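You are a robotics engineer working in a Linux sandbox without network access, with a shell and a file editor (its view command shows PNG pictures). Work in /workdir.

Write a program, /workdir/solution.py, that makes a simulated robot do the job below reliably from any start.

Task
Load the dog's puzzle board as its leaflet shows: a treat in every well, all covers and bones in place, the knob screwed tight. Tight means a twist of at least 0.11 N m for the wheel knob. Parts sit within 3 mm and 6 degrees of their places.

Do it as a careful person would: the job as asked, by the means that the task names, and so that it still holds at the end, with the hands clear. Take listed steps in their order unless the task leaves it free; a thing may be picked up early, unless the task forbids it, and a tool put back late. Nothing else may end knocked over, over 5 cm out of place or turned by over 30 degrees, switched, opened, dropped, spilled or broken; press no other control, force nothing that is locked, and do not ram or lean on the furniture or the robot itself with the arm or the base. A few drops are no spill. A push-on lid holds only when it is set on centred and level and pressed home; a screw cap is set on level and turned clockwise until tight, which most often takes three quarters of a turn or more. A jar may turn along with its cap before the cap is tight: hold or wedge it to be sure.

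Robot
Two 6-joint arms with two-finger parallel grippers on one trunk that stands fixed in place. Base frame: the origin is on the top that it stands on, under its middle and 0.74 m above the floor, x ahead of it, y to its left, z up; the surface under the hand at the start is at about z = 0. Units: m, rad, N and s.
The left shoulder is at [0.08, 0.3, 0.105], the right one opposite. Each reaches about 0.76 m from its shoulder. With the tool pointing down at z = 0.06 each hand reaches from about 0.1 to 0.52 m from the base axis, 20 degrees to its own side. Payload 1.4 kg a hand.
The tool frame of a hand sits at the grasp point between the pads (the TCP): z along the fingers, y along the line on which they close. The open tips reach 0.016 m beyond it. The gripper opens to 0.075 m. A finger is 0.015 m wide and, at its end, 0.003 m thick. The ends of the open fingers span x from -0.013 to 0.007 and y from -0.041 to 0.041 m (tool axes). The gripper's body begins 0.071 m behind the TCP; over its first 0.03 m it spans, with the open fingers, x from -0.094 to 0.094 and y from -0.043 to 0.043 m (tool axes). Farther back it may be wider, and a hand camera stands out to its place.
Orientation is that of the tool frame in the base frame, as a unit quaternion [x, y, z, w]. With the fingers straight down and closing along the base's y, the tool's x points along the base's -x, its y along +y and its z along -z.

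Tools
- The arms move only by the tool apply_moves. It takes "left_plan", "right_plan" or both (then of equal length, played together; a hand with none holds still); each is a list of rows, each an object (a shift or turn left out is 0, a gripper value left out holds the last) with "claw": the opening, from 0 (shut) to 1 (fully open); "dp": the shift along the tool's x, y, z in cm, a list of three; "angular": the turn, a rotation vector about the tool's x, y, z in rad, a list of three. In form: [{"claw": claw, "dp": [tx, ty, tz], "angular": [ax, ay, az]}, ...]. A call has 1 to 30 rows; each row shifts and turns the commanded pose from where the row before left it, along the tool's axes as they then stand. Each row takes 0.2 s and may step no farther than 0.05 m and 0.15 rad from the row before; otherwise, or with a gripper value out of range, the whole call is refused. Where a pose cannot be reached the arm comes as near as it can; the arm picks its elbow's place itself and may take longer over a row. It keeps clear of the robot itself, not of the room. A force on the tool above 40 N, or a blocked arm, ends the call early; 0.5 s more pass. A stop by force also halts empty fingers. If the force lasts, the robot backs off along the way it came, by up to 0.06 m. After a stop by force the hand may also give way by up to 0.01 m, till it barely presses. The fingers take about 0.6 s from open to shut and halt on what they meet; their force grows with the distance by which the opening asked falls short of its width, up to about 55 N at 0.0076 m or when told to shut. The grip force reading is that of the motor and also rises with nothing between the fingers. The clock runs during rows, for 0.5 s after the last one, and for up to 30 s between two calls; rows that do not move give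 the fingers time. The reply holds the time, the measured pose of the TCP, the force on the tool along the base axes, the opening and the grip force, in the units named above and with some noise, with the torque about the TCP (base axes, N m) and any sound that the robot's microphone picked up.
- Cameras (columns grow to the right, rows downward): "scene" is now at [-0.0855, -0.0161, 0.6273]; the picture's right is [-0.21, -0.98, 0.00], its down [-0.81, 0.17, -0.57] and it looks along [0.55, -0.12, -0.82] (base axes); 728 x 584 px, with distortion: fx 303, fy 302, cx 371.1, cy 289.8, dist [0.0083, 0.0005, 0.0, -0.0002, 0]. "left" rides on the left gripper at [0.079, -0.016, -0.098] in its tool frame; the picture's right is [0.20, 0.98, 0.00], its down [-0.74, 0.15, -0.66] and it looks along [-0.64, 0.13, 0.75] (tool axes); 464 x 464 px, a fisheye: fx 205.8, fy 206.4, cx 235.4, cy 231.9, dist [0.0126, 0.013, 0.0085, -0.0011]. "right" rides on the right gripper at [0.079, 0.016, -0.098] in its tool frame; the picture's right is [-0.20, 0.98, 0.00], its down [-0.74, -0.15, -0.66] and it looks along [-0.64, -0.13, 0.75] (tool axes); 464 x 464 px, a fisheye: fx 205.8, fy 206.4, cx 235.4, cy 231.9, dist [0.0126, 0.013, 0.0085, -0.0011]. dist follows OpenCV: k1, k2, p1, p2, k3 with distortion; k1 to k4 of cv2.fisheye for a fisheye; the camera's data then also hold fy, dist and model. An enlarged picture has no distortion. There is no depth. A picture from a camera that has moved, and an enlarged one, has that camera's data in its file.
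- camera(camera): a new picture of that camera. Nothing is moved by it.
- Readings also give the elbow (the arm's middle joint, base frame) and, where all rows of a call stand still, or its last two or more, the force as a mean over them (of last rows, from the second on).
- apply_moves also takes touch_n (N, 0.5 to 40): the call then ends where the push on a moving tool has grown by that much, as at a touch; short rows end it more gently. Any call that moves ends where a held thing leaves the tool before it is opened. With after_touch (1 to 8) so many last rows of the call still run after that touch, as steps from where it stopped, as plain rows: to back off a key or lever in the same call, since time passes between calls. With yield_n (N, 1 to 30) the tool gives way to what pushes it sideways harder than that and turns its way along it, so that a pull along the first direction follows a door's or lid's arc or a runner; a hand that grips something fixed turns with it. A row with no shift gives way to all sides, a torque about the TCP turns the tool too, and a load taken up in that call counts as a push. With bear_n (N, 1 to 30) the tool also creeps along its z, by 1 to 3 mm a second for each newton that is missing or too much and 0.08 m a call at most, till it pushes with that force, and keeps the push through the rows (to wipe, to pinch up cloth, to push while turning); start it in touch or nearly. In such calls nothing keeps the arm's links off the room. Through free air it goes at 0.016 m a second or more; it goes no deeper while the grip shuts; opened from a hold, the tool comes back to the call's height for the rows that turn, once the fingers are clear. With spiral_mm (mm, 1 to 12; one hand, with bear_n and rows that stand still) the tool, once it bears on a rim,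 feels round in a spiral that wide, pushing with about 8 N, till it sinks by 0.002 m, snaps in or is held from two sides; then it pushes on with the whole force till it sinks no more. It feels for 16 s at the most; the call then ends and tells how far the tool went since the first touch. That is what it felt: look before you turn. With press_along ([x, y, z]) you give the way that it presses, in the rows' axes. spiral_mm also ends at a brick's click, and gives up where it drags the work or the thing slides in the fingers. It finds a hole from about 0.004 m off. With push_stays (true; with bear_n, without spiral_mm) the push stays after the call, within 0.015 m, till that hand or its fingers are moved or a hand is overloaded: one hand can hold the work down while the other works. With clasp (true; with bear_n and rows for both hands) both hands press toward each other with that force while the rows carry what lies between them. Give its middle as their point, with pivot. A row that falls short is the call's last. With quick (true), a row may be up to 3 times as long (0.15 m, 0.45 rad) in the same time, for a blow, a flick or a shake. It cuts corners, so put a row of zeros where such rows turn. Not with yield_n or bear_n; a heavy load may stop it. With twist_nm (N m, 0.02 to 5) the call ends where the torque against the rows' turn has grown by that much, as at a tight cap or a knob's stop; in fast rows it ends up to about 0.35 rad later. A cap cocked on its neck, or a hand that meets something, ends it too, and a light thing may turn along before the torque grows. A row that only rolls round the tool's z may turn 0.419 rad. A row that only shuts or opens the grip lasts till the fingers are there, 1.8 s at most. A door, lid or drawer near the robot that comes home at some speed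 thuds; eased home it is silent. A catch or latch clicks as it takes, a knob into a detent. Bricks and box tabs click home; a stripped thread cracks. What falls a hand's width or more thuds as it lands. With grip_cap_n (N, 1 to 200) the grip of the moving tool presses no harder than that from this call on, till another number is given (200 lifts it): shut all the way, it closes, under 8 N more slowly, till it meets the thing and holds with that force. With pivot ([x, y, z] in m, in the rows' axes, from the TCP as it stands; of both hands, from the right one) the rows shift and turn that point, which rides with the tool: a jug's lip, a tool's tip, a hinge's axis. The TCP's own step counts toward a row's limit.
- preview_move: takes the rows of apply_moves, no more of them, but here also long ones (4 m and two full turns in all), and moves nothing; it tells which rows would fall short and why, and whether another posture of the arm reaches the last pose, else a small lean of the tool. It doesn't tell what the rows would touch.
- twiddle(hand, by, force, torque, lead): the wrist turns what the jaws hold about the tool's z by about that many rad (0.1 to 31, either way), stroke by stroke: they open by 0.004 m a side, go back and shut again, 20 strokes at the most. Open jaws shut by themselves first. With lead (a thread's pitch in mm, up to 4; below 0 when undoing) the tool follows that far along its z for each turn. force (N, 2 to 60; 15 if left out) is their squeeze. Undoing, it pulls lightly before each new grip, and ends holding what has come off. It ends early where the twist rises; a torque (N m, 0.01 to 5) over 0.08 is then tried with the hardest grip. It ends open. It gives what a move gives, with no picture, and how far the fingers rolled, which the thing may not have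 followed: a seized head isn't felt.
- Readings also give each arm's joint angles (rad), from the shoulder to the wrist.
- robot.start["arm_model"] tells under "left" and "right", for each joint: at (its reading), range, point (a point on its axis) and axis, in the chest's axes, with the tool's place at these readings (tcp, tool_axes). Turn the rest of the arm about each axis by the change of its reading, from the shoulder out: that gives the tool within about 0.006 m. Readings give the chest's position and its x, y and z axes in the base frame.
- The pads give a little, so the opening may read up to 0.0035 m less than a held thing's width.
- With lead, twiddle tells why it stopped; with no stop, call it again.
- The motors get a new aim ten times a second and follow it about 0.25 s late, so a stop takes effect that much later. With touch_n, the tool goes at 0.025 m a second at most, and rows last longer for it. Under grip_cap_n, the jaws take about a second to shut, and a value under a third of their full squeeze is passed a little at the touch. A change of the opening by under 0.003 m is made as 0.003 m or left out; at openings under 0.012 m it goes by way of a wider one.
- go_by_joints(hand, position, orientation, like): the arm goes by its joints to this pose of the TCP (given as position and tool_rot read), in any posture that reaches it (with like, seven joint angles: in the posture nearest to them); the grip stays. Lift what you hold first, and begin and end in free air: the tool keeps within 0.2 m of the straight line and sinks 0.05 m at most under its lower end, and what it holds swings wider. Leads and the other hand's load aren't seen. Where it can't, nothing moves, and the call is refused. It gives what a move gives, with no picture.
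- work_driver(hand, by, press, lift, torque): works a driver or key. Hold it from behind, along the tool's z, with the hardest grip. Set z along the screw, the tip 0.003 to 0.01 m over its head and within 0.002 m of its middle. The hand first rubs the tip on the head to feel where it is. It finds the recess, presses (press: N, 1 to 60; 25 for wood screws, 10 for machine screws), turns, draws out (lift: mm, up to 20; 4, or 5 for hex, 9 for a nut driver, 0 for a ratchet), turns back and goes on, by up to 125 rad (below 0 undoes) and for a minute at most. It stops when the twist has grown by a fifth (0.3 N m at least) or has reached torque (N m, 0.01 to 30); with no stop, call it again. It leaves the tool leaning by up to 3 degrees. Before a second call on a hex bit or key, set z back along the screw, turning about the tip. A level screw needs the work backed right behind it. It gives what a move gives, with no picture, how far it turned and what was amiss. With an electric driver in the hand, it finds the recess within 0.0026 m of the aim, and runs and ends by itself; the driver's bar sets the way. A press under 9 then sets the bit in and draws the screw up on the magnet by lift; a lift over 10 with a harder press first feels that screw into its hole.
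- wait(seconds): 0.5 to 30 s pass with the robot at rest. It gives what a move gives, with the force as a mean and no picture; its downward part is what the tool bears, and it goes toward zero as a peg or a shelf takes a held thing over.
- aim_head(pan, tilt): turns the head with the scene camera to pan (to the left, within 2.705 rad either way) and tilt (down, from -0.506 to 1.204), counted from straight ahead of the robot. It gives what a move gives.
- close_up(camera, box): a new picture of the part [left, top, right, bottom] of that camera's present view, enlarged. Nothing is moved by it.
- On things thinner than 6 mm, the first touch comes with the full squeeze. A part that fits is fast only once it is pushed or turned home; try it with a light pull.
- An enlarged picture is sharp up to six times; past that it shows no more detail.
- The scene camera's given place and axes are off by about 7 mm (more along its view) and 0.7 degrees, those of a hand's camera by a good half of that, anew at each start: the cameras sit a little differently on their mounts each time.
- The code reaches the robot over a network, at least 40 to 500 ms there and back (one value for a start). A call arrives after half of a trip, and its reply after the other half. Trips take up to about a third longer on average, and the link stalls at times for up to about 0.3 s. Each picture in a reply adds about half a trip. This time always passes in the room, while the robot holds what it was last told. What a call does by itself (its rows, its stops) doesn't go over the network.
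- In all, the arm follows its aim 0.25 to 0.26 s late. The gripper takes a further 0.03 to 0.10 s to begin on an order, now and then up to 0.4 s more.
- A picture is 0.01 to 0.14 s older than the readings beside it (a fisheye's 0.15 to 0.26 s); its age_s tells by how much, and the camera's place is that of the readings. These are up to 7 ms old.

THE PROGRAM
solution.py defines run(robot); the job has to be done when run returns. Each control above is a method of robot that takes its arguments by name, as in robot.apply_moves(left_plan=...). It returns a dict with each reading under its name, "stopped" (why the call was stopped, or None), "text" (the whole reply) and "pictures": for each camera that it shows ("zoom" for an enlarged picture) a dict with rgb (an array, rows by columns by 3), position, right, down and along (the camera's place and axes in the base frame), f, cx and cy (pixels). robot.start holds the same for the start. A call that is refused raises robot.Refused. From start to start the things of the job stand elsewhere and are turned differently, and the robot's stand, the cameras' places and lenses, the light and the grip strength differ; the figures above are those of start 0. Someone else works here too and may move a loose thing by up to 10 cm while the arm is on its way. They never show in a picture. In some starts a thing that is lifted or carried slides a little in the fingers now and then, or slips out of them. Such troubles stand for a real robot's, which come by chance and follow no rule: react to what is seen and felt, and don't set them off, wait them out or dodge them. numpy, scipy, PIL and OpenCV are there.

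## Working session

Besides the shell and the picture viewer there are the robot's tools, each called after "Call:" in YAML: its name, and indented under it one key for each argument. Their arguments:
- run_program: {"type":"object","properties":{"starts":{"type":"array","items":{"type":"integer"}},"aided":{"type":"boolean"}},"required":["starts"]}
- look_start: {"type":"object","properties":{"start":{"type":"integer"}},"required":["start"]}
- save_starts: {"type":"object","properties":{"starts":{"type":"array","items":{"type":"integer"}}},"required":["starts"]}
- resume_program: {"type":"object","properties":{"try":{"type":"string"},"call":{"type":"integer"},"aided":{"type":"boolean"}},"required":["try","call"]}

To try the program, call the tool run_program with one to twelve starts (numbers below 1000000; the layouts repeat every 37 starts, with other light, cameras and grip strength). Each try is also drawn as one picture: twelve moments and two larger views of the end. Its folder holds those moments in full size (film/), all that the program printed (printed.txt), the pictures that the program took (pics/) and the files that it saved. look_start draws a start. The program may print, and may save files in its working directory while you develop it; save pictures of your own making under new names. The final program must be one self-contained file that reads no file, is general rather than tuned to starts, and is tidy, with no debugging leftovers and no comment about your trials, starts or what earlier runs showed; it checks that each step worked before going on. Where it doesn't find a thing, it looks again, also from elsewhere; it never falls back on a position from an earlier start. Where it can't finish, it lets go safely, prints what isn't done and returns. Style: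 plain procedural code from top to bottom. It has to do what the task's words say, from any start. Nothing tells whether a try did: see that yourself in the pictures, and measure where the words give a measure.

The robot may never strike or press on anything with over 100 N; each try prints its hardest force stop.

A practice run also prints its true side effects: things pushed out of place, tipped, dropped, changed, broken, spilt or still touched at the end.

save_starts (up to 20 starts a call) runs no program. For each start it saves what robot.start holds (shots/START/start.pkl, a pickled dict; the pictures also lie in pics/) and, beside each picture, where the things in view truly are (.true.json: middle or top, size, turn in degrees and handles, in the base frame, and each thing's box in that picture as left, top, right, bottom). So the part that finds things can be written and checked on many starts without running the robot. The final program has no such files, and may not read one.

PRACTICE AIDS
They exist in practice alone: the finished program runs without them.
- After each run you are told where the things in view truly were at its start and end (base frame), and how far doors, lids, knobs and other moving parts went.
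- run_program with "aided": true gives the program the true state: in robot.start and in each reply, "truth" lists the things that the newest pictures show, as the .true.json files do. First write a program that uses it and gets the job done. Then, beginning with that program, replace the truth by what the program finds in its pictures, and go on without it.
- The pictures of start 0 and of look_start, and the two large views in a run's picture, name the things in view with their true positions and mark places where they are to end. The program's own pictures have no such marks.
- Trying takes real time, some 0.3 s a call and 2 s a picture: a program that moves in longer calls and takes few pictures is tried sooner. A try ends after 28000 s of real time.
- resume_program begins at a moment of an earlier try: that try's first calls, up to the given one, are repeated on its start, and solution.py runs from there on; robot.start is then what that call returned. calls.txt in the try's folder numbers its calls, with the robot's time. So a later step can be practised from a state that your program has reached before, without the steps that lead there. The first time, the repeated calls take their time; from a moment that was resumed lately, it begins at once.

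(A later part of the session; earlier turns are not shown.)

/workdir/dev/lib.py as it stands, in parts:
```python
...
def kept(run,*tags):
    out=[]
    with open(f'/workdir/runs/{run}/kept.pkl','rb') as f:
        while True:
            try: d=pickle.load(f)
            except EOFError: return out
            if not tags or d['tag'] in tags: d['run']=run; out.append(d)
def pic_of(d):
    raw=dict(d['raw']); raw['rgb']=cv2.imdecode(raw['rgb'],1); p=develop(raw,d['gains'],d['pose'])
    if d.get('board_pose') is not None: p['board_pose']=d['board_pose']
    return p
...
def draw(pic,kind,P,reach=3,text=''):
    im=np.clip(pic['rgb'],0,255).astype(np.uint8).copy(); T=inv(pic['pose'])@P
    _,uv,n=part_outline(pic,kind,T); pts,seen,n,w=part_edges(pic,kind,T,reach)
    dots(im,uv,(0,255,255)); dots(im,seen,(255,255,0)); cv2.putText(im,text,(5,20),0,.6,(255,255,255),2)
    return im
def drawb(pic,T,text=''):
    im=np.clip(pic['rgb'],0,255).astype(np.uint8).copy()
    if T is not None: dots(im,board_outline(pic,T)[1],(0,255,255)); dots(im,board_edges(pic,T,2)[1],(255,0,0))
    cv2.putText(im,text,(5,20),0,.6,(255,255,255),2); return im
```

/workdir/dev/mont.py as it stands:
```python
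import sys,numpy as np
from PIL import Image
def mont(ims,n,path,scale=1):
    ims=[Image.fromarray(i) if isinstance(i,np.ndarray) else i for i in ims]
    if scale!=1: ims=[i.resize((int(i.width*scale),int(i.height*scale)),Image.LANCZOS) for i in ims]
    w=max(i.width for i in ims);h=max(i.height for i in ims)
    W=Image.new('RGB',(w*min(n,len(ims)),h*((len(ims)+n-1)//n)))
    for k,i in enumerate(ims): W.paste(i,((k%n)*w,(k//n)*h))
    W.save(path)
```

```bash
cd /workdir && cat src/d_look.py && cat build.sh && cat dev/lib.py
```

```text
# ---------------------------------------------------------------- looking

def photograph(S, camera, points=None):
    """A camera's picture or, with points, an enlarged one that just holds them."""
    robot = S['robot']
    eye = S['head'] if camera == 'scene' else tool_now(S, camera) @ mount(camera, S['errors'][camera])
    if points is None:
        raw = robot.camera(camera=camera)['pictures'][camera]
    else:
        lens = robot.start['pictures'][camera]
        size = np.array(lens['rgb'].shape[1::-1])
        uv = project(lens, apply(inv(eye), points))
        half = np.clip((np.ptp(uv, axis=0) / size).max(), 0.14, 0.7) * size / 2
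        middle = np.clip((uv.max(0) + uv.min(0)) / 2, half, size - half)
        raw = robot.close_up(camera=camera, box=[int(v) for v in (*(middle - half), *(middle + half))])['pictures']['zoom']
    pic = develop(raw, S['gains'][camera], eye)
    S['pics'] = S.get('pics', 0) + 1; pic['n'] = S['pics']  #DBG
    if S['board'] is not None:
        pic['board_pose'] = S['board']
        pic['uncovered'] = 1 - shadow(pic, [apply(part['pose'], solid) for part in S['parts']
                                            for solid in SOLIDS[part['kind']]])
    return pic


def envelope(kind, T, margin):
    """Points round a part at the pose T."""
    shape = PARTS[kind]
    return apply(T, np.vstack([ring(shape['radius'] + margin, z, count=12) for z in (0, shape['height'])]))


def slab(T, half, low, high):
    return apply(T, box((-half[0], half[0]), (-half[1], half[1]), (low, high)))


def move_board(S, T):
    """Notes where the board now lies, and with it all that is in place on it."""
    S['board'] = upright(T[:2, 3], BOARD_TOP, yaw_of(T))
    for part in S['parts']:
        if part['place']:
            part['pose'] = S['board'] @ part['place']['rest']


def best_alignment(pic, guesses, spread, reaches):
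    """Of some guesses at the board's pose in the camera, the one that fits best once refined, and how well."""
    best = (None, 0.0)
    for guess in guesses:
        T, fitting, wanted = align([pic], board_edges, guess, guess, spread, np.eye(4), reaches)
        if fitting / max(wanted, 150) > best[1]:
            best = (T, fitting / max(wanted, 150))
    return best


def board_from_head(S):
    """The board's pose in the head camera's frame, or None."""
    pic = photograph(S, 'scene')
    spots = [spot_slab(pic, 2 * colour(pic, 'board') - colour(pic, 'wood'), BOARD_HALF, BOARD_TOP)]
    for spot in spots + ([S['board']] if S['board'] is not None else []):
        zoom = photograph(S, 'scene', slab(spot, BOARD_HALF + 0.025, -BOARD_TOP, POST_TOP))
        zoom.pop('uncovered', None)
        guesses = [guess for turn in (0, np.pi) for askew in (-3 * DEG, 0, 3 * DEG) for guess in
                   board_guesses(zoom, inv(zoom['pose']) @ spot @ upright((0, 0), 0, turn + askew), 1.5 * DEG, 0.25 * DEG)[:1]]
        T, fit = best_alignment(zoom, guesses, np.array([0.02, 0.02, 0.015, DEG, DEG, 5 * DEG]), (10, 6, 4, 3, 2, 2))
        log('  board from head', fit); keep(S, 'headboard', zoom, board=T)  #DBG
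        if fit > 0.5:
            return T
    return None


def board_from_hand(S, pics, near):
    """The board's pose as a hand's pictures show it, truest at the pose near in its frame; or None."""
    eye = pics[0]['pose']
    prior = inv(eye) @ S['board']
    spread = np.array([0.01, 0.01, 1.5 * MM, 0.3 * DEG, 0.3 * DEG, 3 * DEG])
    T, fitting, wanted = align(pics[:1], board_edges, prior, prior, spread, near, (7, 4, 2.5, 2))
    if fitting < max(0.55 * wanted, 40):
        log('      board search', fitting, wanted)  #DBG
        T, _ = best_alignment(pics[0], board_guesses(pics[0], prior, 7 * DEG, DEG), 2 * spread, (10, 6, 4, 2.5))
        if T is None:
            return None
    T, fitting, wanted = align(pics, board_edges, T, prior, spread, near, (3, 2, 2))
    log('      board', fitting, wanted, untwist(inv(prior @ near) @ T @ near) / np.repeat([MM, DEG], 3))  #DBG
    keep(S, 'handboard', pics[0], board=T)  #DBG
    if fitting < max(0.55 * wanted, 40):
        return None
    move_board(S, eye @ T)
    return eye @ T


def loose_parts(S, camera, pic, kind, near, count, reach=None):
    """The poses of up to count loose parts of a kind that a picture shows, within reach of the place near."""
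    shape = PARTS[kind]
    xs, ys = (MAP_X, MAP_Y) if reach is None else [(at - reach - shape['radius'], at + reach + shape['radius']) for at in near]
    spots = []
    for level in (0.0, BOARD_TOP):
        for score, xy in spot_parts(pic, kind, level, xs, ys):
            z = ground(S, xy[None], 0.5 * shape['radius'])[0]
            on_board = (abs(local(S['board'], xy)) < BOARD_HALF).all()
            taken = any(part['place'] and part['kind'] == kind and distance(xy, part['pose'][:2, 3]) < 1.3 * shape['radius']
                        for part in S['parts'])
            if on_board == (level > 0) and not taken:
                on_tray = kind == 'treat' and (z > 0 or on_board)
                spots.append((score + 0.5 * on_tray - distance(xy, near) * (0.4 if reach is None else 6), xy, z))
    found = []
    for _, xy, z in sorted(spots, key=lambda spot: -spot[0])[:count + 4]:
        if len(found) < count and all(distance(xy, T[:2, 3]) > shape['radius'] for T in found):
            zoom = photograph(S, camera, envelope(kind, upright(xy, z), 12 * MM))
            T, fit = fit_standing(zoom, kind, xy, z)
            log('    spot', kind, camera, xy / MM, z / MM, 'fit', fit, versus(S, kind, T)); keep(S, 'spot', zoom, kind=kind, T=T, fit=fit)  #DBG
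            if fit > GOOD_FIT:
                found.append(upright(T[:2, 3], T[2, 3], yaw_of(T)))
    return found


def new_part(kind, T):
    return dict(kind=kind, pose=T, place=None, grip=None)


def map_clutter(S, pic):
    """Maps how deep each spot of the table lies inside anything that is no thing of the job."""
    known = [slab(S['board'], BOARD_HALF + 5 * MM, -BOARD_TOP, 0), slab(S['tray'], TRAY_HALF + 10 * MM, 0, TRAY_RIM)]
    known += [envelope(part['kind'], part['pose'], 5 * MM) for part in S['parts']]
    bare, places = from_above(pic, np.maximum(colour(pic, 'table'), shadow(pic, known)), 0.0, MAP_CELL)
    strange = cv2.morphologyEx(np.uint8(bare < 0.5), cv2.MORPH_CLOSE, np.ones((3, 3)))
    strange = cv2.morphologyEx(strange, cv2.MORPH_OPEN, np.ones((3, 3))) > 0
    regions = ndimage.label(~strange)[0]
    strange |= np.bincount(regions.ravel())[regions] * MAP_CELL ** 2 < 0.03
    strange &= (places[..., 0] > 0.17) | (abs(places[..., 1]) > 0.38)
    S['clutter'] = (ndimage.distance_transform_edt(strange) - ndimage.distance_transform_edt(~strange)) * MAP_CELL
    keep(S, 'map', pic, clutter=S['clutter'], known=known)  #DBG


def survey(S, trusted=None):
    """Looks over the table with the head camera; the part trusted has just been seen from nearer."""
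    if S['out']:
        park(S, S['out'])
    T = board_from_head(S)
    if T is None and S['board'] is None:
        raise Unfinished('the board was not found')
    if T is not None:
        move_board(S, S['head'] @ T)
    pic = photograph(S, 'scene')
    S['tray'] = raised(spot_slab(pic, colour(pic, 'bone'), TRAY_HALF, TRAY_RIM), -TRAY_RIM)
    log('  survey board', versus(S, 'board', S['board']), 'tray', S['tray'][:2, 3] / MM, yaw_of(S['tray']) / DEG)  #DBG
    S['parts'] = [part for part in S['parts'] if part['place'] or part is S['held'] or part is trusted]
    for kind, shape in PARTS.items():
        kept = [part for part in S['parts'] if part['kind'] == kind]
        again = trusted is not None and trusted['kind'] == kind
        if len(kept) < shape['count']:
            found = loose_parts(S, 'scene', pic, kind, S['board'][:2, 3], shape['count'] - len(kept) + again)
            found = [T for T in found if not again or apart(T, trusted['pose']) > 1.5 * shape['radius']]
            S['parts'] += [new_part(kind, T) for T in found[:shape['count'] - len(kept)]]
    map_clutter(S, pic)
    log('  survey found', {kind: sum(p['kind'] == kind for p in S['parts']) for kind in PARTS})  #DBG


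def search(S, kind):
    """Looks for a loose part of that kind from the head and then with each hand, all over its reach."""
    survey(S)
    for hand in HANDS:
        for swing in np.array([0, -35, -70, 35, 70]) * DEG * SIDE[hand]:
            for radius in (0.22, 0.42):
                if any(part['kind'] == kind and not part['place'] for part in S['parts']):
                    return
                T = pose(rz(swing) @ ry(np.pi - 10 * DEG), FOOT[hand] + rz(swing) @ [radius, 0, 0.04])
                if strain(S, hand, T[None], FULL_OPENING, 0)[0] < 3:
                    travel(S, hand, joints_for(S, hand, T), FULL_OPENING)
                    found = loose_parts(S, hand, photograph(S, hand), kind, T[:2, 3], 1, 0.2)
                    S['parts'] += [new_part(kind, T) for T in found]


# ---------------------------------------------------------------- learning the arms' errors

def viewpoints(S, hand, count):
    """Safe and widely different postures in which the hand's camera has a good view of the board."""
    dice = S['dice']
    tools = np.array([pose(rz(yaw) @ ry(np.pi - 25 * DEG * tilt) @ rx(15 * DEG * side),
                           [*(S['board'][:2, 3] + 0.3 * np.array([x, y])), 0.145 + 0.02 * z])
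                      for yaw, (x, y, z, tilt, side) in zip(dice.uniform(-np.pi, np.pi, 4000), dice.uniform(-1, 1, (4000, 5)))])
    tools = tools[joint_room(backward(hand, tools)) > 0.12]
    tools = tools[strain(S, hand, raised(tools, -0.04), FULL_OPENING, 0.04) < 1.2]
    seen = spread_out(np.linalg.inv(tools @ mount(hand, ERRORS_MEAN)), apply(S['board'], BOARD_POINTS[::5]))
    away = np.linalg.norm(seen, axis=2)
    clear = (seen[..., 2] > 0.6 * away) & (seen[..., 1] < 0.1 * away)
    view = (clear * ramp(away, 0.45, 0.25)).mean(1)
    postures = backward(hand, tools[np.argsort(-view)[:max(len(view) // 3, count)]])
    chosen = list(postures[:1])
    while 0 < len(chosen) < min(count, len(postures)):
        gaps = np.linalg.norm((postures[:, None] - np.array(chosen)) * [1.5, 1, 1, 1.5, 3, 0.7], axis=2).min(1)
        chosen.append(postures[gaps.argmax()])
    log('  viewpoints', hand, len(view), np.sort(view)[[-1, -max(len(view) // 3, 1)]])  #DBG
    return chosen


def fit_errors(S, hands, views):
    """Finds the errors of these arms, and the board's place, that best explain the views."""
    board = S['board']
    size = len(ERRORS_MEAN)

    def unpack(x):
        errors = {hand: ERRORS_MEAN + ERRORS_SPREAD * x[3 + k * size:3 + (k + 1) * size] for k, hand in enumerate(hands)}
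        return errors, board @ upright(0.01 * x[:2], 0, DEG * x[2])

    def misfits(x):
        errors, placed = unpack(x)
        gaps = np.array([untwist(inv(placed @ eye) @ true_tool(hand, errors[hand], q, load) @ mount(hand, errors[hand]))
                         for hand, q, load, eye in views]) / np.repeat([0.5 * MM, 0.12 * DEG], 3)
        return gaps / (1 + (gaps ** 2).mean(1, keepdims=True) / 9) ** 0.25

    start = np.concatenate([np.zeros(3)] + [(S['errors'][hand] - ERRORS_MEAN) / ERRORS_SPREAD for hand in hands])
    x = least_squares(lambda x: np.r_[x, misfits(x).ravel()], start, method='lm', ftol=1e-3).x
    errors, placed = unpack(x)
    S['errors'].update(errors)
    move_board(S, placed)
    return np.sqrt((misfits(x) ** 2).mean(1))


def board_views(S, hand):
    """Looks at the board from many postures, learning on the way. Stops early if it is missed twice running."""
    views, missed = [], 0
    for posture in viewpoints(S, hand, 14):
        travel(S, hand, np.clip(posture - S['errors'][hand][:6], JOINT_LOW, JOINT_HIGH), FULL_OPENING)
        pic = photograph(S, hand)
        guesses = board_guesses(pic, inv(pic['pose']) @ S['board'], (10 if len(views) < 3 else 5) * DEG, DEG)
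        T, fit = best_alignment(pic, guesses, np.repeat([0.03, 5 * DEG], 3), (14, 10, 7, 5, 3, 2, 2))
        log('   view', hand, posture, 'fit', fit, T is not None and untwist(inv(S['board'] @ inv(T)) @ pic['pose']) / np.repeat([MM, DEG], 3)); keep(S, 'calib', pic, board=T)  #DBG
        missed = 0 if fit > 0.6 else missed + 1
        if not missed:
            q = joints_now(S, hand)
            views.append((hand, q, loads(hand, q), inv(T)))
            fit_errors(S, [hand], views)
        if len(views) == 10 or missed == 2:
            break
    park(S, hand)
    return views


def calibrate(S):
    """Learns each arm's errors from views of the board, and the head camera's from the board's place."""
    views = {}
    seen = board_from_head(S)
    for _ in range(7):
        hand = next(hand for hand in HANDS if hand not in views)
        S['errors'][hand] = ERRORS_MEAN.copy()
        views[hand] = board_views(S, hand)
        before, seen = seen, board_from_head(S)
        corners = [slab(T, BOARD_HALF, 0, 0)[:, :2] for T in (before, seen) if T is not None]
        if len(corners) < 2 or abs(corners[0] - corners[1]).max() > 3 * MM:
            views = {}
            survey(S)
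        elif len(views[hand]) < 6:
            del views[hand]
            move_board(S, S['head'] @ seen)
        elif len(views) == len(HANDS):
            misfit = fit_errors(S, HANDS, views['left'] + views['right'])
            log('  calibrated', misfit, versus(S, 'board', S['board'])); [log('   ', h, S['errors'][h][:6] / DEG, S['errors'][h][17:20] / MM) for h in HANDS]  #DBG
            S['head'] = S['board'] @ inv(seen)
            return
    raise Unfinished('the hand cameras could not measure the board')


#!/bin/bash
# build.sh [final] [extra file]
cd /workdir
if [ "$1" = final ]; then cat src/[a-z]_*.py | grep -v '#DBG$' > solution.py; else cat src/[a-z]_*.py $1 > solution.py; fi
python -m pyflakes solution.py 2>/dev/null; python -c "import ast;ast.parse(open('solution.py').read())"; wc -l solution.py
import sys,glob; sys.path.insert(0,'/workdir/dev')
exec(''.join(open(f).read() for f in sorted(glob.glob('/workdir/src/[a-z]_*.py'))))
from mont import mont
np.set_printoptions(linewidth=220,suppress=True,precision=2)
def log(*w): pass
def keep(*a,**k): pass
def kept(run,*tags):
    out=[]
    with open(f'/workdir/runs/{run}/kept.pkl','rb') as f:
        while True:
            try: d=pickle.load(f)
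            except EOFError: return out
            if not tags or d['tag'] in tags: d['run']=run; out.append(d)
def pic_of(d):
    raw=dict(d['raw']); raw['rgb']=cv2.imdecode(raw['rgb'],1); p=develop(raw,d['gains'],d['pose'])
    if d.get('board_pose') is not None: p['board_pose']=d['board_pose']
    return p
def dots(im,uv,c):
    for u in uv: cv2.circle(im,tuple(int(round(x)) for x in u),0,c,1)
def draw(pic,kind,P,reach=3,text=''):
    im=np.clip(pic['rgb'],0,255).astype(np.uint8).copy(); T=inv(pic['pose'])@P
    _,uv,n=part_outline(pic,kind,T); pts,seen,n,w=part_edges(pic,kind,T,reach)
    dots(im,uv,(0,255,255)); dots(im,seen,(255,255,0)); cv2.putText(im,text,(5,20),0,.6,(255,255,255),2)
    return im
def drawb(pic,T,text=''):
    im=np.clip(pic['rgb'],0,255).astype(np.uint8).copy()
    if T is not None: dots(im,board_outline(pic,T)[1],(0,255,255)); dots(im,board_edges(pic,T,2)[1],(255,0,0))
    cv2.putText(im,text,(5,20),0,.6,(255,255,255),2); return im
```

```bash
cd /workdir && ./build.sh
```

```text
1647 solution.py
```

Call:
run_program:
  starts: [0,1,2]
  aided: true

```text
start 0: the program ran to its end; ended at 306 s after 206 calls; force stops 0; side effects: none; picture: runs/008_start0/film.png
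truly, at the start (base frame, m): puzzle board middle [0.36, -0.04, 0.033], turned -90.0 degrees; dog treat middle [0.381, 0.206, 0.01], turned -89.0 degrees; dog treat middle [0.428, 0.235, 0.01], turned -66.0 degrees; dog treat middle [0.427, 0.29, 0.01], turned -43.0 degrees; dog treat middle [0.379, 0.316, 0.01], turned -20.0 degrees; dog treat middle [0.332, 0.288, 0.01], turned 3.0 degrees; dog treat middle [0.333, 0.233, 0.01], turned 26.0 degrees; dog treat middle [0.38, 0.261, 0.01], turned 49.0 degrees; puzzle wheel middle [0.487, -0.388, 0.011], turned -97.0 degrees; hiding cup middle [0.445, -0.269, 0.021], turned 136.0 degrees; hiding cup middle [0.508, 0.014, 0.021], turned -22.0 degrees; puzzle slider middle [0.34, -0.298, 0.014], turned 112.0 degrees; locking bone middle [0.224, -0.284, 0.011], turned -40.0 degrees; puzzle slider middle [0.516, -0.09, 0.014], turned -35.0 degrees; locking bone middle [0.332, -0.423, 0.011], turned 83.0 degrees; wheel knob middle [0.127, -0.138, 0.011], turned -36.0 degrees
truly, at the end (base frame, m): puzzle board middle [0.36, -0.04, 0.033], turned -90.0 degrees; dog treat middle [0.394, 0.052, 0.025], turned -93.0 degrees; dog treat middle [0.337, 0.085, 0.025], turned -64.0 degrees; dog treat middle [0.427, 0.29, 0.01], turned -43.0 degrees; dog treat middle [0.406, -0.046, 0.018], turned -177.0 degrees; dog treat middle [0.331, 0.288, 0.01], turned 3.0 degrees; dog treat middle [0.342, 0.017, 0.025], turned 68.0 degrees; dog treat middle [0.38, 0.261, 0.01], turned 49.0 degrees; puzzle wheel middle [0.487, -0.388, 0.011], turned -97.0 degrees; hiding cup middle [0.445, -0.269, 0.021], turned 136.0 degrees; hiding cup middle [0.508, 0.014, 0.021], turned -22.0 degrees; puzzle slider middle [0.34, -0.298, 0.014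], turned 112.0 degrees; locking bone middle [0.224, -0.284, 0.011], turned -40.0 degrees; puzzle slider middle [0.516, -0.09, 0.014], turned -35.0 degrees; locking bone middle [0.332, -0.423, 0.011], turned 83.0 degrees; wheel knob middle [0.127, -0.138, 0.011], turned -36.0 degrees
Not done: treat 4, treat 5, treat 6, treat 7, wheel, cup 1, cup 2, slider 1, slider 2, bone 1, bone 2 (the treat is out of reach).

start 1: the program ran to its end; ended at 216 s after 147 calls; force stops 0; side effects: none; picture: runs/008_start1/film.png
truly, at the start (base frame, m): puzzle board middle [0.322, -0.038, 0.033], turned -90.0 degrees; dog treat middle [0.307, 0.195, 0.01], turned -92.0 degrees; dog treat middle [0.355, 0.221, 0.01], turned -69.0 degrees; dog treat middle [0.357, 0.276, 0.01], turned -46.0 degrees; dog treat middle [0.31, 0.305, 0.01], turned -23.0 degrees; dog treat middle [0.262, 0.279, 0.01], turned 0.0 degrees; dog treat middle [0.26, 0.224, 0.01], turned 23.0 degrees; dog treat middle [0.308, 0.25, 0.01], turned 46.0 degrees; puzzle wheel middle [0.475, -0.416, 0.011], turned 99.0 degrees; hiding cup middle [0.458, 0.187, 0.021], turned 163.0 degrees; hiding cup middle [0.187, 0.082, 0.021], turned -124.0 degrees; puzzle slider middle [0.153, -0.044, 0.014], turned -144.0 degrees; locking bone middle [0.14, -0.181, 0.011], turned 108.0 degrees; puzzle slider middle [0.469, -0.014, 0.014], turned 45.0 degrees; locking bone middle [0.233, -0.28, 0.011], turned 129.0 degrees; wheel knob middle [0.478, -0.228, 0.011], turned -73.0 degrees
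truly, at the end (base frame, m): puzzle board middle [0.322, -0.038, 0.033], turned -90.0 degrees; dog treat middle [0.307, 0.194, 0.01], turned -92.0 degrees; dog treat middle [0.355, 0.22, 0.01], turned -69.0 degrees; dog treat middle [0.357, 0.275, 0.01], turned -46.0 degrees; dog treat middle [0.31, 0.304, 0.01], turned -23.0 degrees; dog treat middle [0.355, 0.054, 0.03], turned -6.0 degrees; dog treat middle [0.26, 0.223, 0.01], turned 23.0 degrees; dog treat middle [0.309, 0.249, 0.01], turned 46.0 degrees; puzzle wheel middle [0.475, -0.416, 0.011], turned 99.0 degrees; hiding cup middle [0.458, 0.187, 0.021], turned 163.0 degrees; hiding cup middle [0.187, 0.082, 0.021], turned -124.0 degrees; puzzle slider middle [0.153, -0.044, 0.014], turned -144.0 degrees; locking bone middle [0.14, -0.181, 0.011], turned 108.0 degrees; puzzle slider middle [0.469, -0.014, 0.014], turned 45.0 degrees; locking bone middle [0.233, -0.28, 0.011], turned 129.0 degrees; wheel knob middle [0.478, -0.228, 0.011], turned -73.0 degrees
Not done: treat 2, treat 3, treat 4, treat 5, treat 6, treat 7, wheel, cup 1, cup 2, slider 1, slider 2, bone 1, bone 2 (the treat is out of reach).

start 2: the program ran to its end; ended at 369 s after 247 calls; force stops 0; side effects: none; picture: runs/008_start2/film.png
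truly, at the start (base frame, m): puzzle board middle [0.282, 0.036, 0.033], turned 72.0 degrees; dog treat middle [0.427, 0.29, 0.01], turned -94.0 degrees; dog treat middle [0.476, 0.314, 0.01], turned -71.0 degrees; dog treat middle [0.48, 0.369, 0.01], turned -48.0 degrees; dog treat middle [0.435, 0.4, 0.01], turned -25.0 degrees; dog treat middle [0.385, 0.376, 0.01], turned -2.0 degrees; dog treat middle [0.381, 0.321, 0.01], turned 21.0 degrees; dog treat middle [0.431, 0.345, 0.01], turned 44.0 degrees; puzzle wheel middle [0.495, -0.215, 0.011], turned -90.0 degrees; hiding cup middle [0.501, 0.054, 0.021], turned 104.0 degrees; hiding cup middle [0.29, -0.199, 0.021], turned 143.0 degrees; puzzle slider middle [0.084, -0.108, 0.014], turned 51.0 degrees; locking bone middle [0.359, -0.289, 0.011], turned -36.0 degrees; puzzle slider middle [0.181, -0.267, 0.014], turned -127.0 degrees; locking bone middle [0.506, -0.345, 0.011], turned -49.0 degrees; wheel knob middle [0.503, -0.075, 0.011], turned 70.0 degrees
truly, at the end (base frame, m): puzzle board middle [0.282, 0.036, 0.033], turned 72.0 degrees; dog treat middle [0.213, -0.04, 0.025], turned -100.0 degrees; dog treat middle [0.279, -0.026, 0.025], turned -68.0 degrees; dog treat middle [0.243, 0.056, 0.03], turned -42.0 degrees; dog treat middle [0.241, 0.055, 0.018], turned -19.0 degrees; dog treat middle [0.385, 0.376, 0.01], turned -2.0 degrees; dog treat middle [0.368, 0.348, 0.01], turned 19.0 degrees; dog treat middle [0.257, -0.09, 0.025], turned 44.0 degrees; puzzle wheel middle [0.495, -0.215, 0.011], turned -90.0 degrees; hiding cup middle [0.501, 0.054, 0.021], turned 104.0 degrees; hiding cup middle [0.29, -0.199, 0.021], turned 143.0 degrees; puzzle slider middle [0.084, -0.108, 0.014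], turned 51.0 degrees; locking bone middle [0.359, -0.289, 0.011], turned -36.0 degrees; puzzle slider middle [0.181, -0.267, 0.014], turned -127.0 degrees; locking bone middle [0.506, -0.345, 0.011], turned -49.0 degrees; wheel knob middle [0.503, -0.075, 0.011], turned 70.0 degrees
Not done: treat 4, treat 5, treat 6, treat 7, wheel, cup 1, cup 2, slider 1, slider 2, bone 1, bone 2 (the treat is out of reach).
```

```bash
cd /workdir && sed -n '/calibrated/,$p' runs/008_start0/log.txt | cut -c1-170 | head -230
```

```text
  calibrated [0.57 0.28 0.98 0.96 1.35 0.92 0.67 0.44 0.78 0.52 0.86 0.84 0.96 0.7  0.86 0.76 0.74 1.11 0.97 0.48] vs [-0.1, 10.6, 0.0, 1.6]
    left [1.64 0.32 1.09 0.68 0.14 1.75] [ 0.18  2.9  -0.7 ]
    right [ 1.45 -0.05  0.43 -2.82 -1.29  2.2 ] [3.85 1.5  1.7 ]
  board from head 0.99
  survey board vs [-0.1, 10.6, 0.0, 1.6] tray [370. 270.] 90.0
    spot treat scene [376. 218.] 4.0 fit 0.61 vs [-8.3, 10.7, -0.9, 0.0]
        [ spot 49 ]
    spot treat scene [326. 244.] 4.0 fit 0.62 vs [-8.8, 9.1, -1.2, 0.0]
        [ spot 50 ]
    spot treat scene [324. 298.] 4.0 fit 0.61 vs [-10.9, 8.5, -0.4, 0.0]
        [ spot 51 ]
    spot treat scene [422. 248.] 4.0 fit 0.65 vs [-7.2, 12.2, -3.0, 0.0]
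    spot treat scene [374. 274.] 4.0 fit 0.67 vs [-8.3, 11.4, -2.9, 0.0]
    spot treat scene [370. 328.] 4.0 fit 0.67 vs [-10.0, 11.3, -2.6, 0.0]
    spot treat scene [420. 304.] 4.0 fit 0.62 vs [-11.4, 10.7, -0.0, 0.0]
        [ spot 55 ]
    spot wheel scene [ 502.2 -372.2] 0.0 fit 0.82 vs [6.7, 15.9, 3.3, 3.0]
    spot knob scene [ 128. -134.] 0.0 fit 0.99 vs [2.6, 4.2, -0.3, 0.0]
    spot cup scene [ 440. -250.] 0.0 fit 0.92 vs [6.5, 13.1, -0.3, 0.0]
    spot cup scene [481.8  27.2] 0.0 fit 0.16 vs [-18.7, 11.7, 0.6, 0.0]
        [ spot 59 ]
    spot cup scene [517.   29.4] 0.0 fit 0.87 vs [-3.6, 14.1, 1.5, 0.0]
    spot slider scene [513. -77.] 0.0 fit 0.86 vs [0.4, 14.2, -0.8, 2.0]
    spot slider scene [ 345. -287.] 0.0 fit 0.81 vs [6.7, 9.7, -1.1, 1.3]
    spot bone scene [ 229.6 -276.4] 0.0 fit 0.92 vs [5.1, 8.1, 3.3, 1.3]
    spot bone scene [ 338.8 -410.8] 0.0 fit 1.0 vs [8.8, 11.1, 2.1, 1.8]
  survey found {'treat': 7, 'wheel': 1, 'knob': 1, 'cup': 2, 'slider': 2, 'bone': 2}
treat 1 time 140.6 calls 92
  plan left 0.0 tilt 0.0 from [372.67 216.71   3.1 ] via False
    travel left risk 3.8 height 0.06 in 0.0
      miss [ 0.32 -1.45  0.68] [-0.13 -0.23  0.13 -0.29  0.24  0.19]
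    spot treat left [373.67 215.71] 4.0 fit 0.7 vs [-7.8, 10.6, -4.2, 0.0]
    near look 0.66 [ 1.62  0.69 -1.09] vs [-6.2, 11.3, -5.3, 0.0]
      settle [ 0.4  -0.42  0.68] [ 0.11 -0.21  0.09]
    gripped 20.2 7.7 True
    travel left risk 0.0 height 0.09 in 0.0
      miss [ 0.93 -1.09  2.65] [-0.06  0.2  -0.96  0.52  0.03  0.23]
      board 434 468 [-0.36  0.13  0.64  0.    0.02 -0.07]
      held 0.84 [-0.55  1.17  1.15  0.16  0.01  0.  ]
     miss [ 1.95 -0.18 15.8  -0.32 -0.19 -0.22]
      settle [ 0.21  0.81 -0.04] [-0.26  0.03 -0.35]
      board 380 409 [-0.48 -0.26  0.61  0.1   0.02  0.02]
      held 0.84 [-0.38  0.01  0.42  0.03  0.47  0.  ]
     miss [ 1.    1.19 -0.43  0.13  0.5   0.33]
      settle [ 0.94  0.93 -2.72] [-0.14  0.27 -0.21]
      settle [0.44 0.42 0.08] [ 0.08 -0.18  0.02]
      board 384 416 [-0.22 -0.53  0.66 -0.   -0.05 -0.06]
      held 0.85 [-0.21 -0.02  0.27 -0.    0.32  0.  ]
     miss [ 0.91  0.88 -0.24  0.02  0.2   0.04]
      settle [ 0.13 -0.21 -0.14] [-0.02  0.31  0.07]
      board 389 422 [-0.09  0.23  0.78  0.03  0.07 -0.03]
      held 0.83 [-0.    0.01  0.04  0.04  0.3   0.  ]
     miss [ 0.04 -0.43 -0.32 -0.04  0.49 -0.04]
     sunk [-0.48 -0.3  -0.62] [2.2, -1.2, 0.9]
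      board 492 535 [ 0.04  0.47  0.14 -0.06  0.1   0.04]
     check treat 1 0.98 [ 0.04 -3.73  0.39  0.06  0.17  0.  ] vs [-3.0, 10.9, -2.5, 0.0]
treat 2 time 180.0 calls 118
  plan left 0.0 tilt 0.0 from [324.24 242.06   2.77] via False
    travel left risk 0.0 height 0.06 in 0.0
      miss [-2.76 -0.81 -0.91] [-0.39 -0.14  0.42  0.1  -0.25 -0.29]
    spot treat left [325.24 243.06] 4.0 fit 0.76 vs [-8.8, 9.3, -3.8, 0.0]
    near look 0.42 [ 1.18  0.35 -0.46] vs [-7.7, 9.6, -4.2, 0.0]
        [ near 80 ]
treat 2 time 188.4 calls 124
  plan left 0.0 tilt 0.0 from [321.06 296.45   3.58] via False
    travel left risk 0.0 height 0.08 in 0.0
      miss [ 0.35 -1.03  2.73] [-0.21 -0.23 -0.4   0.42 -0.06 -0.23]
    spot treat left [322.06 297.45] 4.0 fit 0.78 vs [-9.5, 9.5, -5.2, 0.0]
    near look 0.16 [ 0.59 -0.23 -0.04] vs [-8.9, 9.3, -5.2, 0.0]
        [ near 83 ]
treat 2 time 195.7 calls 130
  plan left 0.0 tilt 0.0 from [420.76 247.22   1.02] via False
    travel left risk 0.0 height 0.08 in 0.0
      miss [0.72 0.55 5.21] [ 0.21 -0.8  -0.05  0.02  0.27  0.07]
    spot treat left [419.76 246.22] 4.0 fit 0.76 vs [-7.7, 11.4, -5.4, 0.0]
    near look 0.55 [ 1.15 -0.08 -0.81] vs [-6.5, 11.3, -6.2, 0.0]
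        [ near 86 ]
      settle [ 1.14 -0.55 -0.18] [0.05 0.24 0.21]
      settle [ 0.98 -0.44 -0.23] [ 0.03 -0.21  0.09]
      settle [ 1.07  0.14 -0.13] [ 0.03 -0.21  0.09]
    gripped 20.7 4.0 True
    travel left risk 0.0 height 0.09 in 0.0
      miss [-0.36 -1.16  4.13] [-0.23  0.01 -0.97  0.97 -0.1  -0.03]
      board 432 487 [-0.36  0.17  0.64  0.06  0.02  0.06]
      held 0.96 [-0.59  1.01  0.5   0.12  0.5   0.  ]
     miss [ 0.6  -0.34 17.94 -0.09  0.43 -0.25]
      settle [ 0.11 -0.13  0.16] [ 0.3   0.08 -0.09]
      board 387 442 [0.03 0.15 0.81 0.03 0.02 0.05]
      held 0.91 [ 0.02  0.2  -0.25  0.19  0.09  0.  ]
     miss [ 0.01 -0.22  0.24 -0.47  0.18  0.03]
     sunk [-0.11  0.75 -1.28] [0.1, -1.1, 0.4]
      board 467 525 [-0.32  0.21  0.51 -0.02  0.11  0.05]
     check treat 2 0.99 [-0.41 -3.48  0.32  0.15 -0.3  -0.  ] vs [-3.7, 10.4, -2.2, 0.0]
treat 3 time 221.4 calls 151
  plan left 0.0 tilt 0.0 from [371.7  272.41   1.13] via False
    travel left risk 0.0 height 0.1 in 0.0
      miss [-0.39  0.13  3.85] [ 0.02 -1.02  0.38 -0.2   0.01  0.  ]
    spot treat left [370.7  271.41] 4.0 fit 0.74 vs [-9.5, 10.1, -4.7, 0.0]
    near look 0.44 [ 0.8   0.25 -0.13] vs [-8.7, 10.3, -4.8, 0.0]
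        [ near 95 ]
treat 3 time 231.1 calls 157
  plan left 2.7 tilt 23.0 from [324.15 242.29   0.22] via False
    travel left risk 0.0 height 0.09 in 0.0
      miss [ 1.36 -0.69  4.45] [-0.07 -0.28 -0.79  0.64  0.13  0.17]
    spot treat left [323.15 241.29] 4.0 fit 1.0 vs [-10.1, 8.6, -2.3, 0.0]
    near look 0.94 [-0.16  0.08 -1.  ] vs [-10.3, 8.7, -3.3, 0.0]
      settle [-0.22 -0.   -0.02] [ 0.17  0.06 -0.19]
    gripped 20.2 7.1 True
    travel left risk 0.0 height 0.12 in 0.0
      miss [2.06 1.24 3.15] [ 0.24 -0.36 -0.28  0.17 -0.19  0.14]
      board 417 455 [-0.83  0.11  0.44 -0.12 -0.01 -0.24]
      held 0.96 [-0.56  0.49  0.03 -0.19 -0.2  -0.  ]
     miss [ 3.6  -0.05 17.38 -0.07 -0.48  0.28]
      settle [-0.82  0.24 -0.45] [-0.21 -0.04  0.08]
      settle [-0.63  0.44 -0.24] [-0.29 -0.11 -0.03]
      board 393 412 [ 0.3   0.44  0.8   0.01 -0.08  0.02]
      held 0.88 [-0.05 -0.02  0.05 -0.13 -0.04 -0.  ]
     miss [-0.44  0.44 -0.68  0.29  0.06 -0.15]
     sunk [-0.42 -2.1   0.86] [0.9, 0.3, -0.2]
      board 485 527 [ 0.65 -0.14  0.37  0.07 -0.12  0.02]
     check treat 3 0.85 [ 2.23  1.14 -0.14  0.79  0.31 -0.  ] vs [-3.0, 9.5, -2.8, 0.0]
treat 4 time 256.5 calls 177
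  plan left 0.64 tilt 0.0 from [368.95 327.35   1.37] via False
    travel left risk 0.0 height 0.09 in 0.0
      miss [ 0.28 -0.98  4.05] [ 0.05 -0.76 -0.01  0.07  0.36 -0.31]
    spot treat left [367.95 326.35] 4.0 fit 0.76 vs [-10.3, 10.2, -5.2, 0.0]
    near look 0.68 [ 0.72 -0.17 -0.82] vs [-9.6, 10.1, -6.0, 0.0]
      settle [ 0.13  0.82 -0.06] [-0.02 -0.05  0.1 ]
    gripped 19.8 9.4 True
    travel left risk 0.0 height 0.08 in 0.0
      miss [-0.11  1.81  2.42] [ 0.17 -0.23 -0.18  0.48  0.13 -0.12]
      board 449 523 [-1.31  0.31  0.45 -0.04 -0.14  0.03]
      held 0.82 [-1.36  1.09  0.83  0.01  0.36  0.  ]
     miss [ 2.26 -0.91 16.18  0.01  0.35  0.26]
      settle [ 0.83 -1.62  3.15] [-0.38  0.5   0.08]
      settle [ 0.04 -1.35 -1.26] [0.14 0.11 0.54]
      settle [-0.09  1.44 -2.06] [ 0.22 -0.45 -0.17]
      settle [0.64 0.03 0.13] [-0.28 -0.19 -0.05]
      board 406 496 [-1.01 -0.66  0.7  -0.01 -0.06  0.16]
      held 0.85 [-0.21  0.11  0.26  0.04  0.21  0.  ]
     miss [ 0.66  1.08 -0.36  0.21 -0.05 -0.11]
      settle [-1.06  0.38  0.3 ] [ 0.14 -0.11  0.11]
      settle [ 0.57 -0.6   0.95] [-0.02  0.21  0.12]
      board 404 499 [-0.04  0.36  1.07  0.   -0.08 -0.01]
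      held 0.89 [-0.06  0.02  0.1   0.07  0.08  0.  ]
     miss [-0.28  0.43  0.48 -0.06  0.31 -0.11]
     sunk [ 0.16 -0.61 -1.82] [1.2, -0.8, 0.6]
      board 514 593 [ 0.13 -0.46  0.7  -0.1  -0.04 -0.04]
     check treat 4 0.98 [-2.53  4.47 -0.   -0.04 -0.03  0.  ] vs [0.6, 12.6, -0.3, 0.0]
   NOT SEATED treat 4
treat 4 time 294.0 calls 203
  plan left inf tilt 0.0 from [322.52 297.5   -1.19] via False
UNFINISHED the treat is out of reach
   STOPPED apply_moves 302.1 stopped in row 24 (left hand): the arm was blocked (forearm on something outside); the commanded pose is now the measured one
END 305.4 26.42
```

```bash
cd /workdir && cat dev/mont.py && cat > dev/show.py <<'EOF'
# show.py run tag[,tag] [kind] [first] [count]
import sys; sys.path.insert(0,'/workdir/dev')
from lib import *
run=sys.argv[1]; tags=sys.argv[2].split(','); kind=sys.argv[3] if len(sys.argv)>3 else 'any'
first=int(sys.argv[4]) if len(sys.argv)>4 else 0; count=int(sys.argv[5]) if len(sys.argv)>5 else 12
ims=[]
for d in [d for d in kept(run,*tags) if d['n']>=first and (kind=='any' or d.get('kind')==kind)][:count]:
    p=pic_of(d)
    if 'kind' in d: ims.append(draw(p,d['kind'],d['T'],3,f"{d['tag']} {d['n']} {d['fit']:.2f}"))
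    else: ims.append(drawb(p,d.get('board'),f"{d['tag']} {d['n']}"))
ims=[cv2.resize(im,(464,464*im.shape[0]//im.shape[1])) for im in ims]
cols=4 if len(ims)>6 else 3
H=max(im.shape[0] for im in ims); out=np.zeros((H*((len(ims)+cols-1)//cols),464*cols,3),np.uint8)
for k,im in enumerate(ims): out[H*(k//cols):H*(k//cols)+im.shape[0],464*(k%cols):464*(k%cols+1)]=im
cv2.imwrite('/workdir/pics/show.png',out[...,::-1]); print(len(ims))
EOF
python dev/show.py 008_start0 spot,near,held,check treat 64 12
```

```text
import sys,numpy as np
from PIL import Image
def mont(ims,n,path,scale=1):
    ims=[Image.fromarray(i) if isinstance(i,np.ndarray) else i for i in ims]
    if scale!=1: ims=[i.resize((int(i.width*scale),int(i.height*scale)),Image.LANCZOS) for i in ims]
    w=max(i.width for i in ims);h=max(i.height for i in ims)
    W=Image.new('RGB',(w*min(n,len(ims)),h*((len(ims)+n-1)//n)))
    for k,i in enumerate(ims): W.paste(i,((k%n)*w,(k//n)*h))
    W.save(path)
12
```

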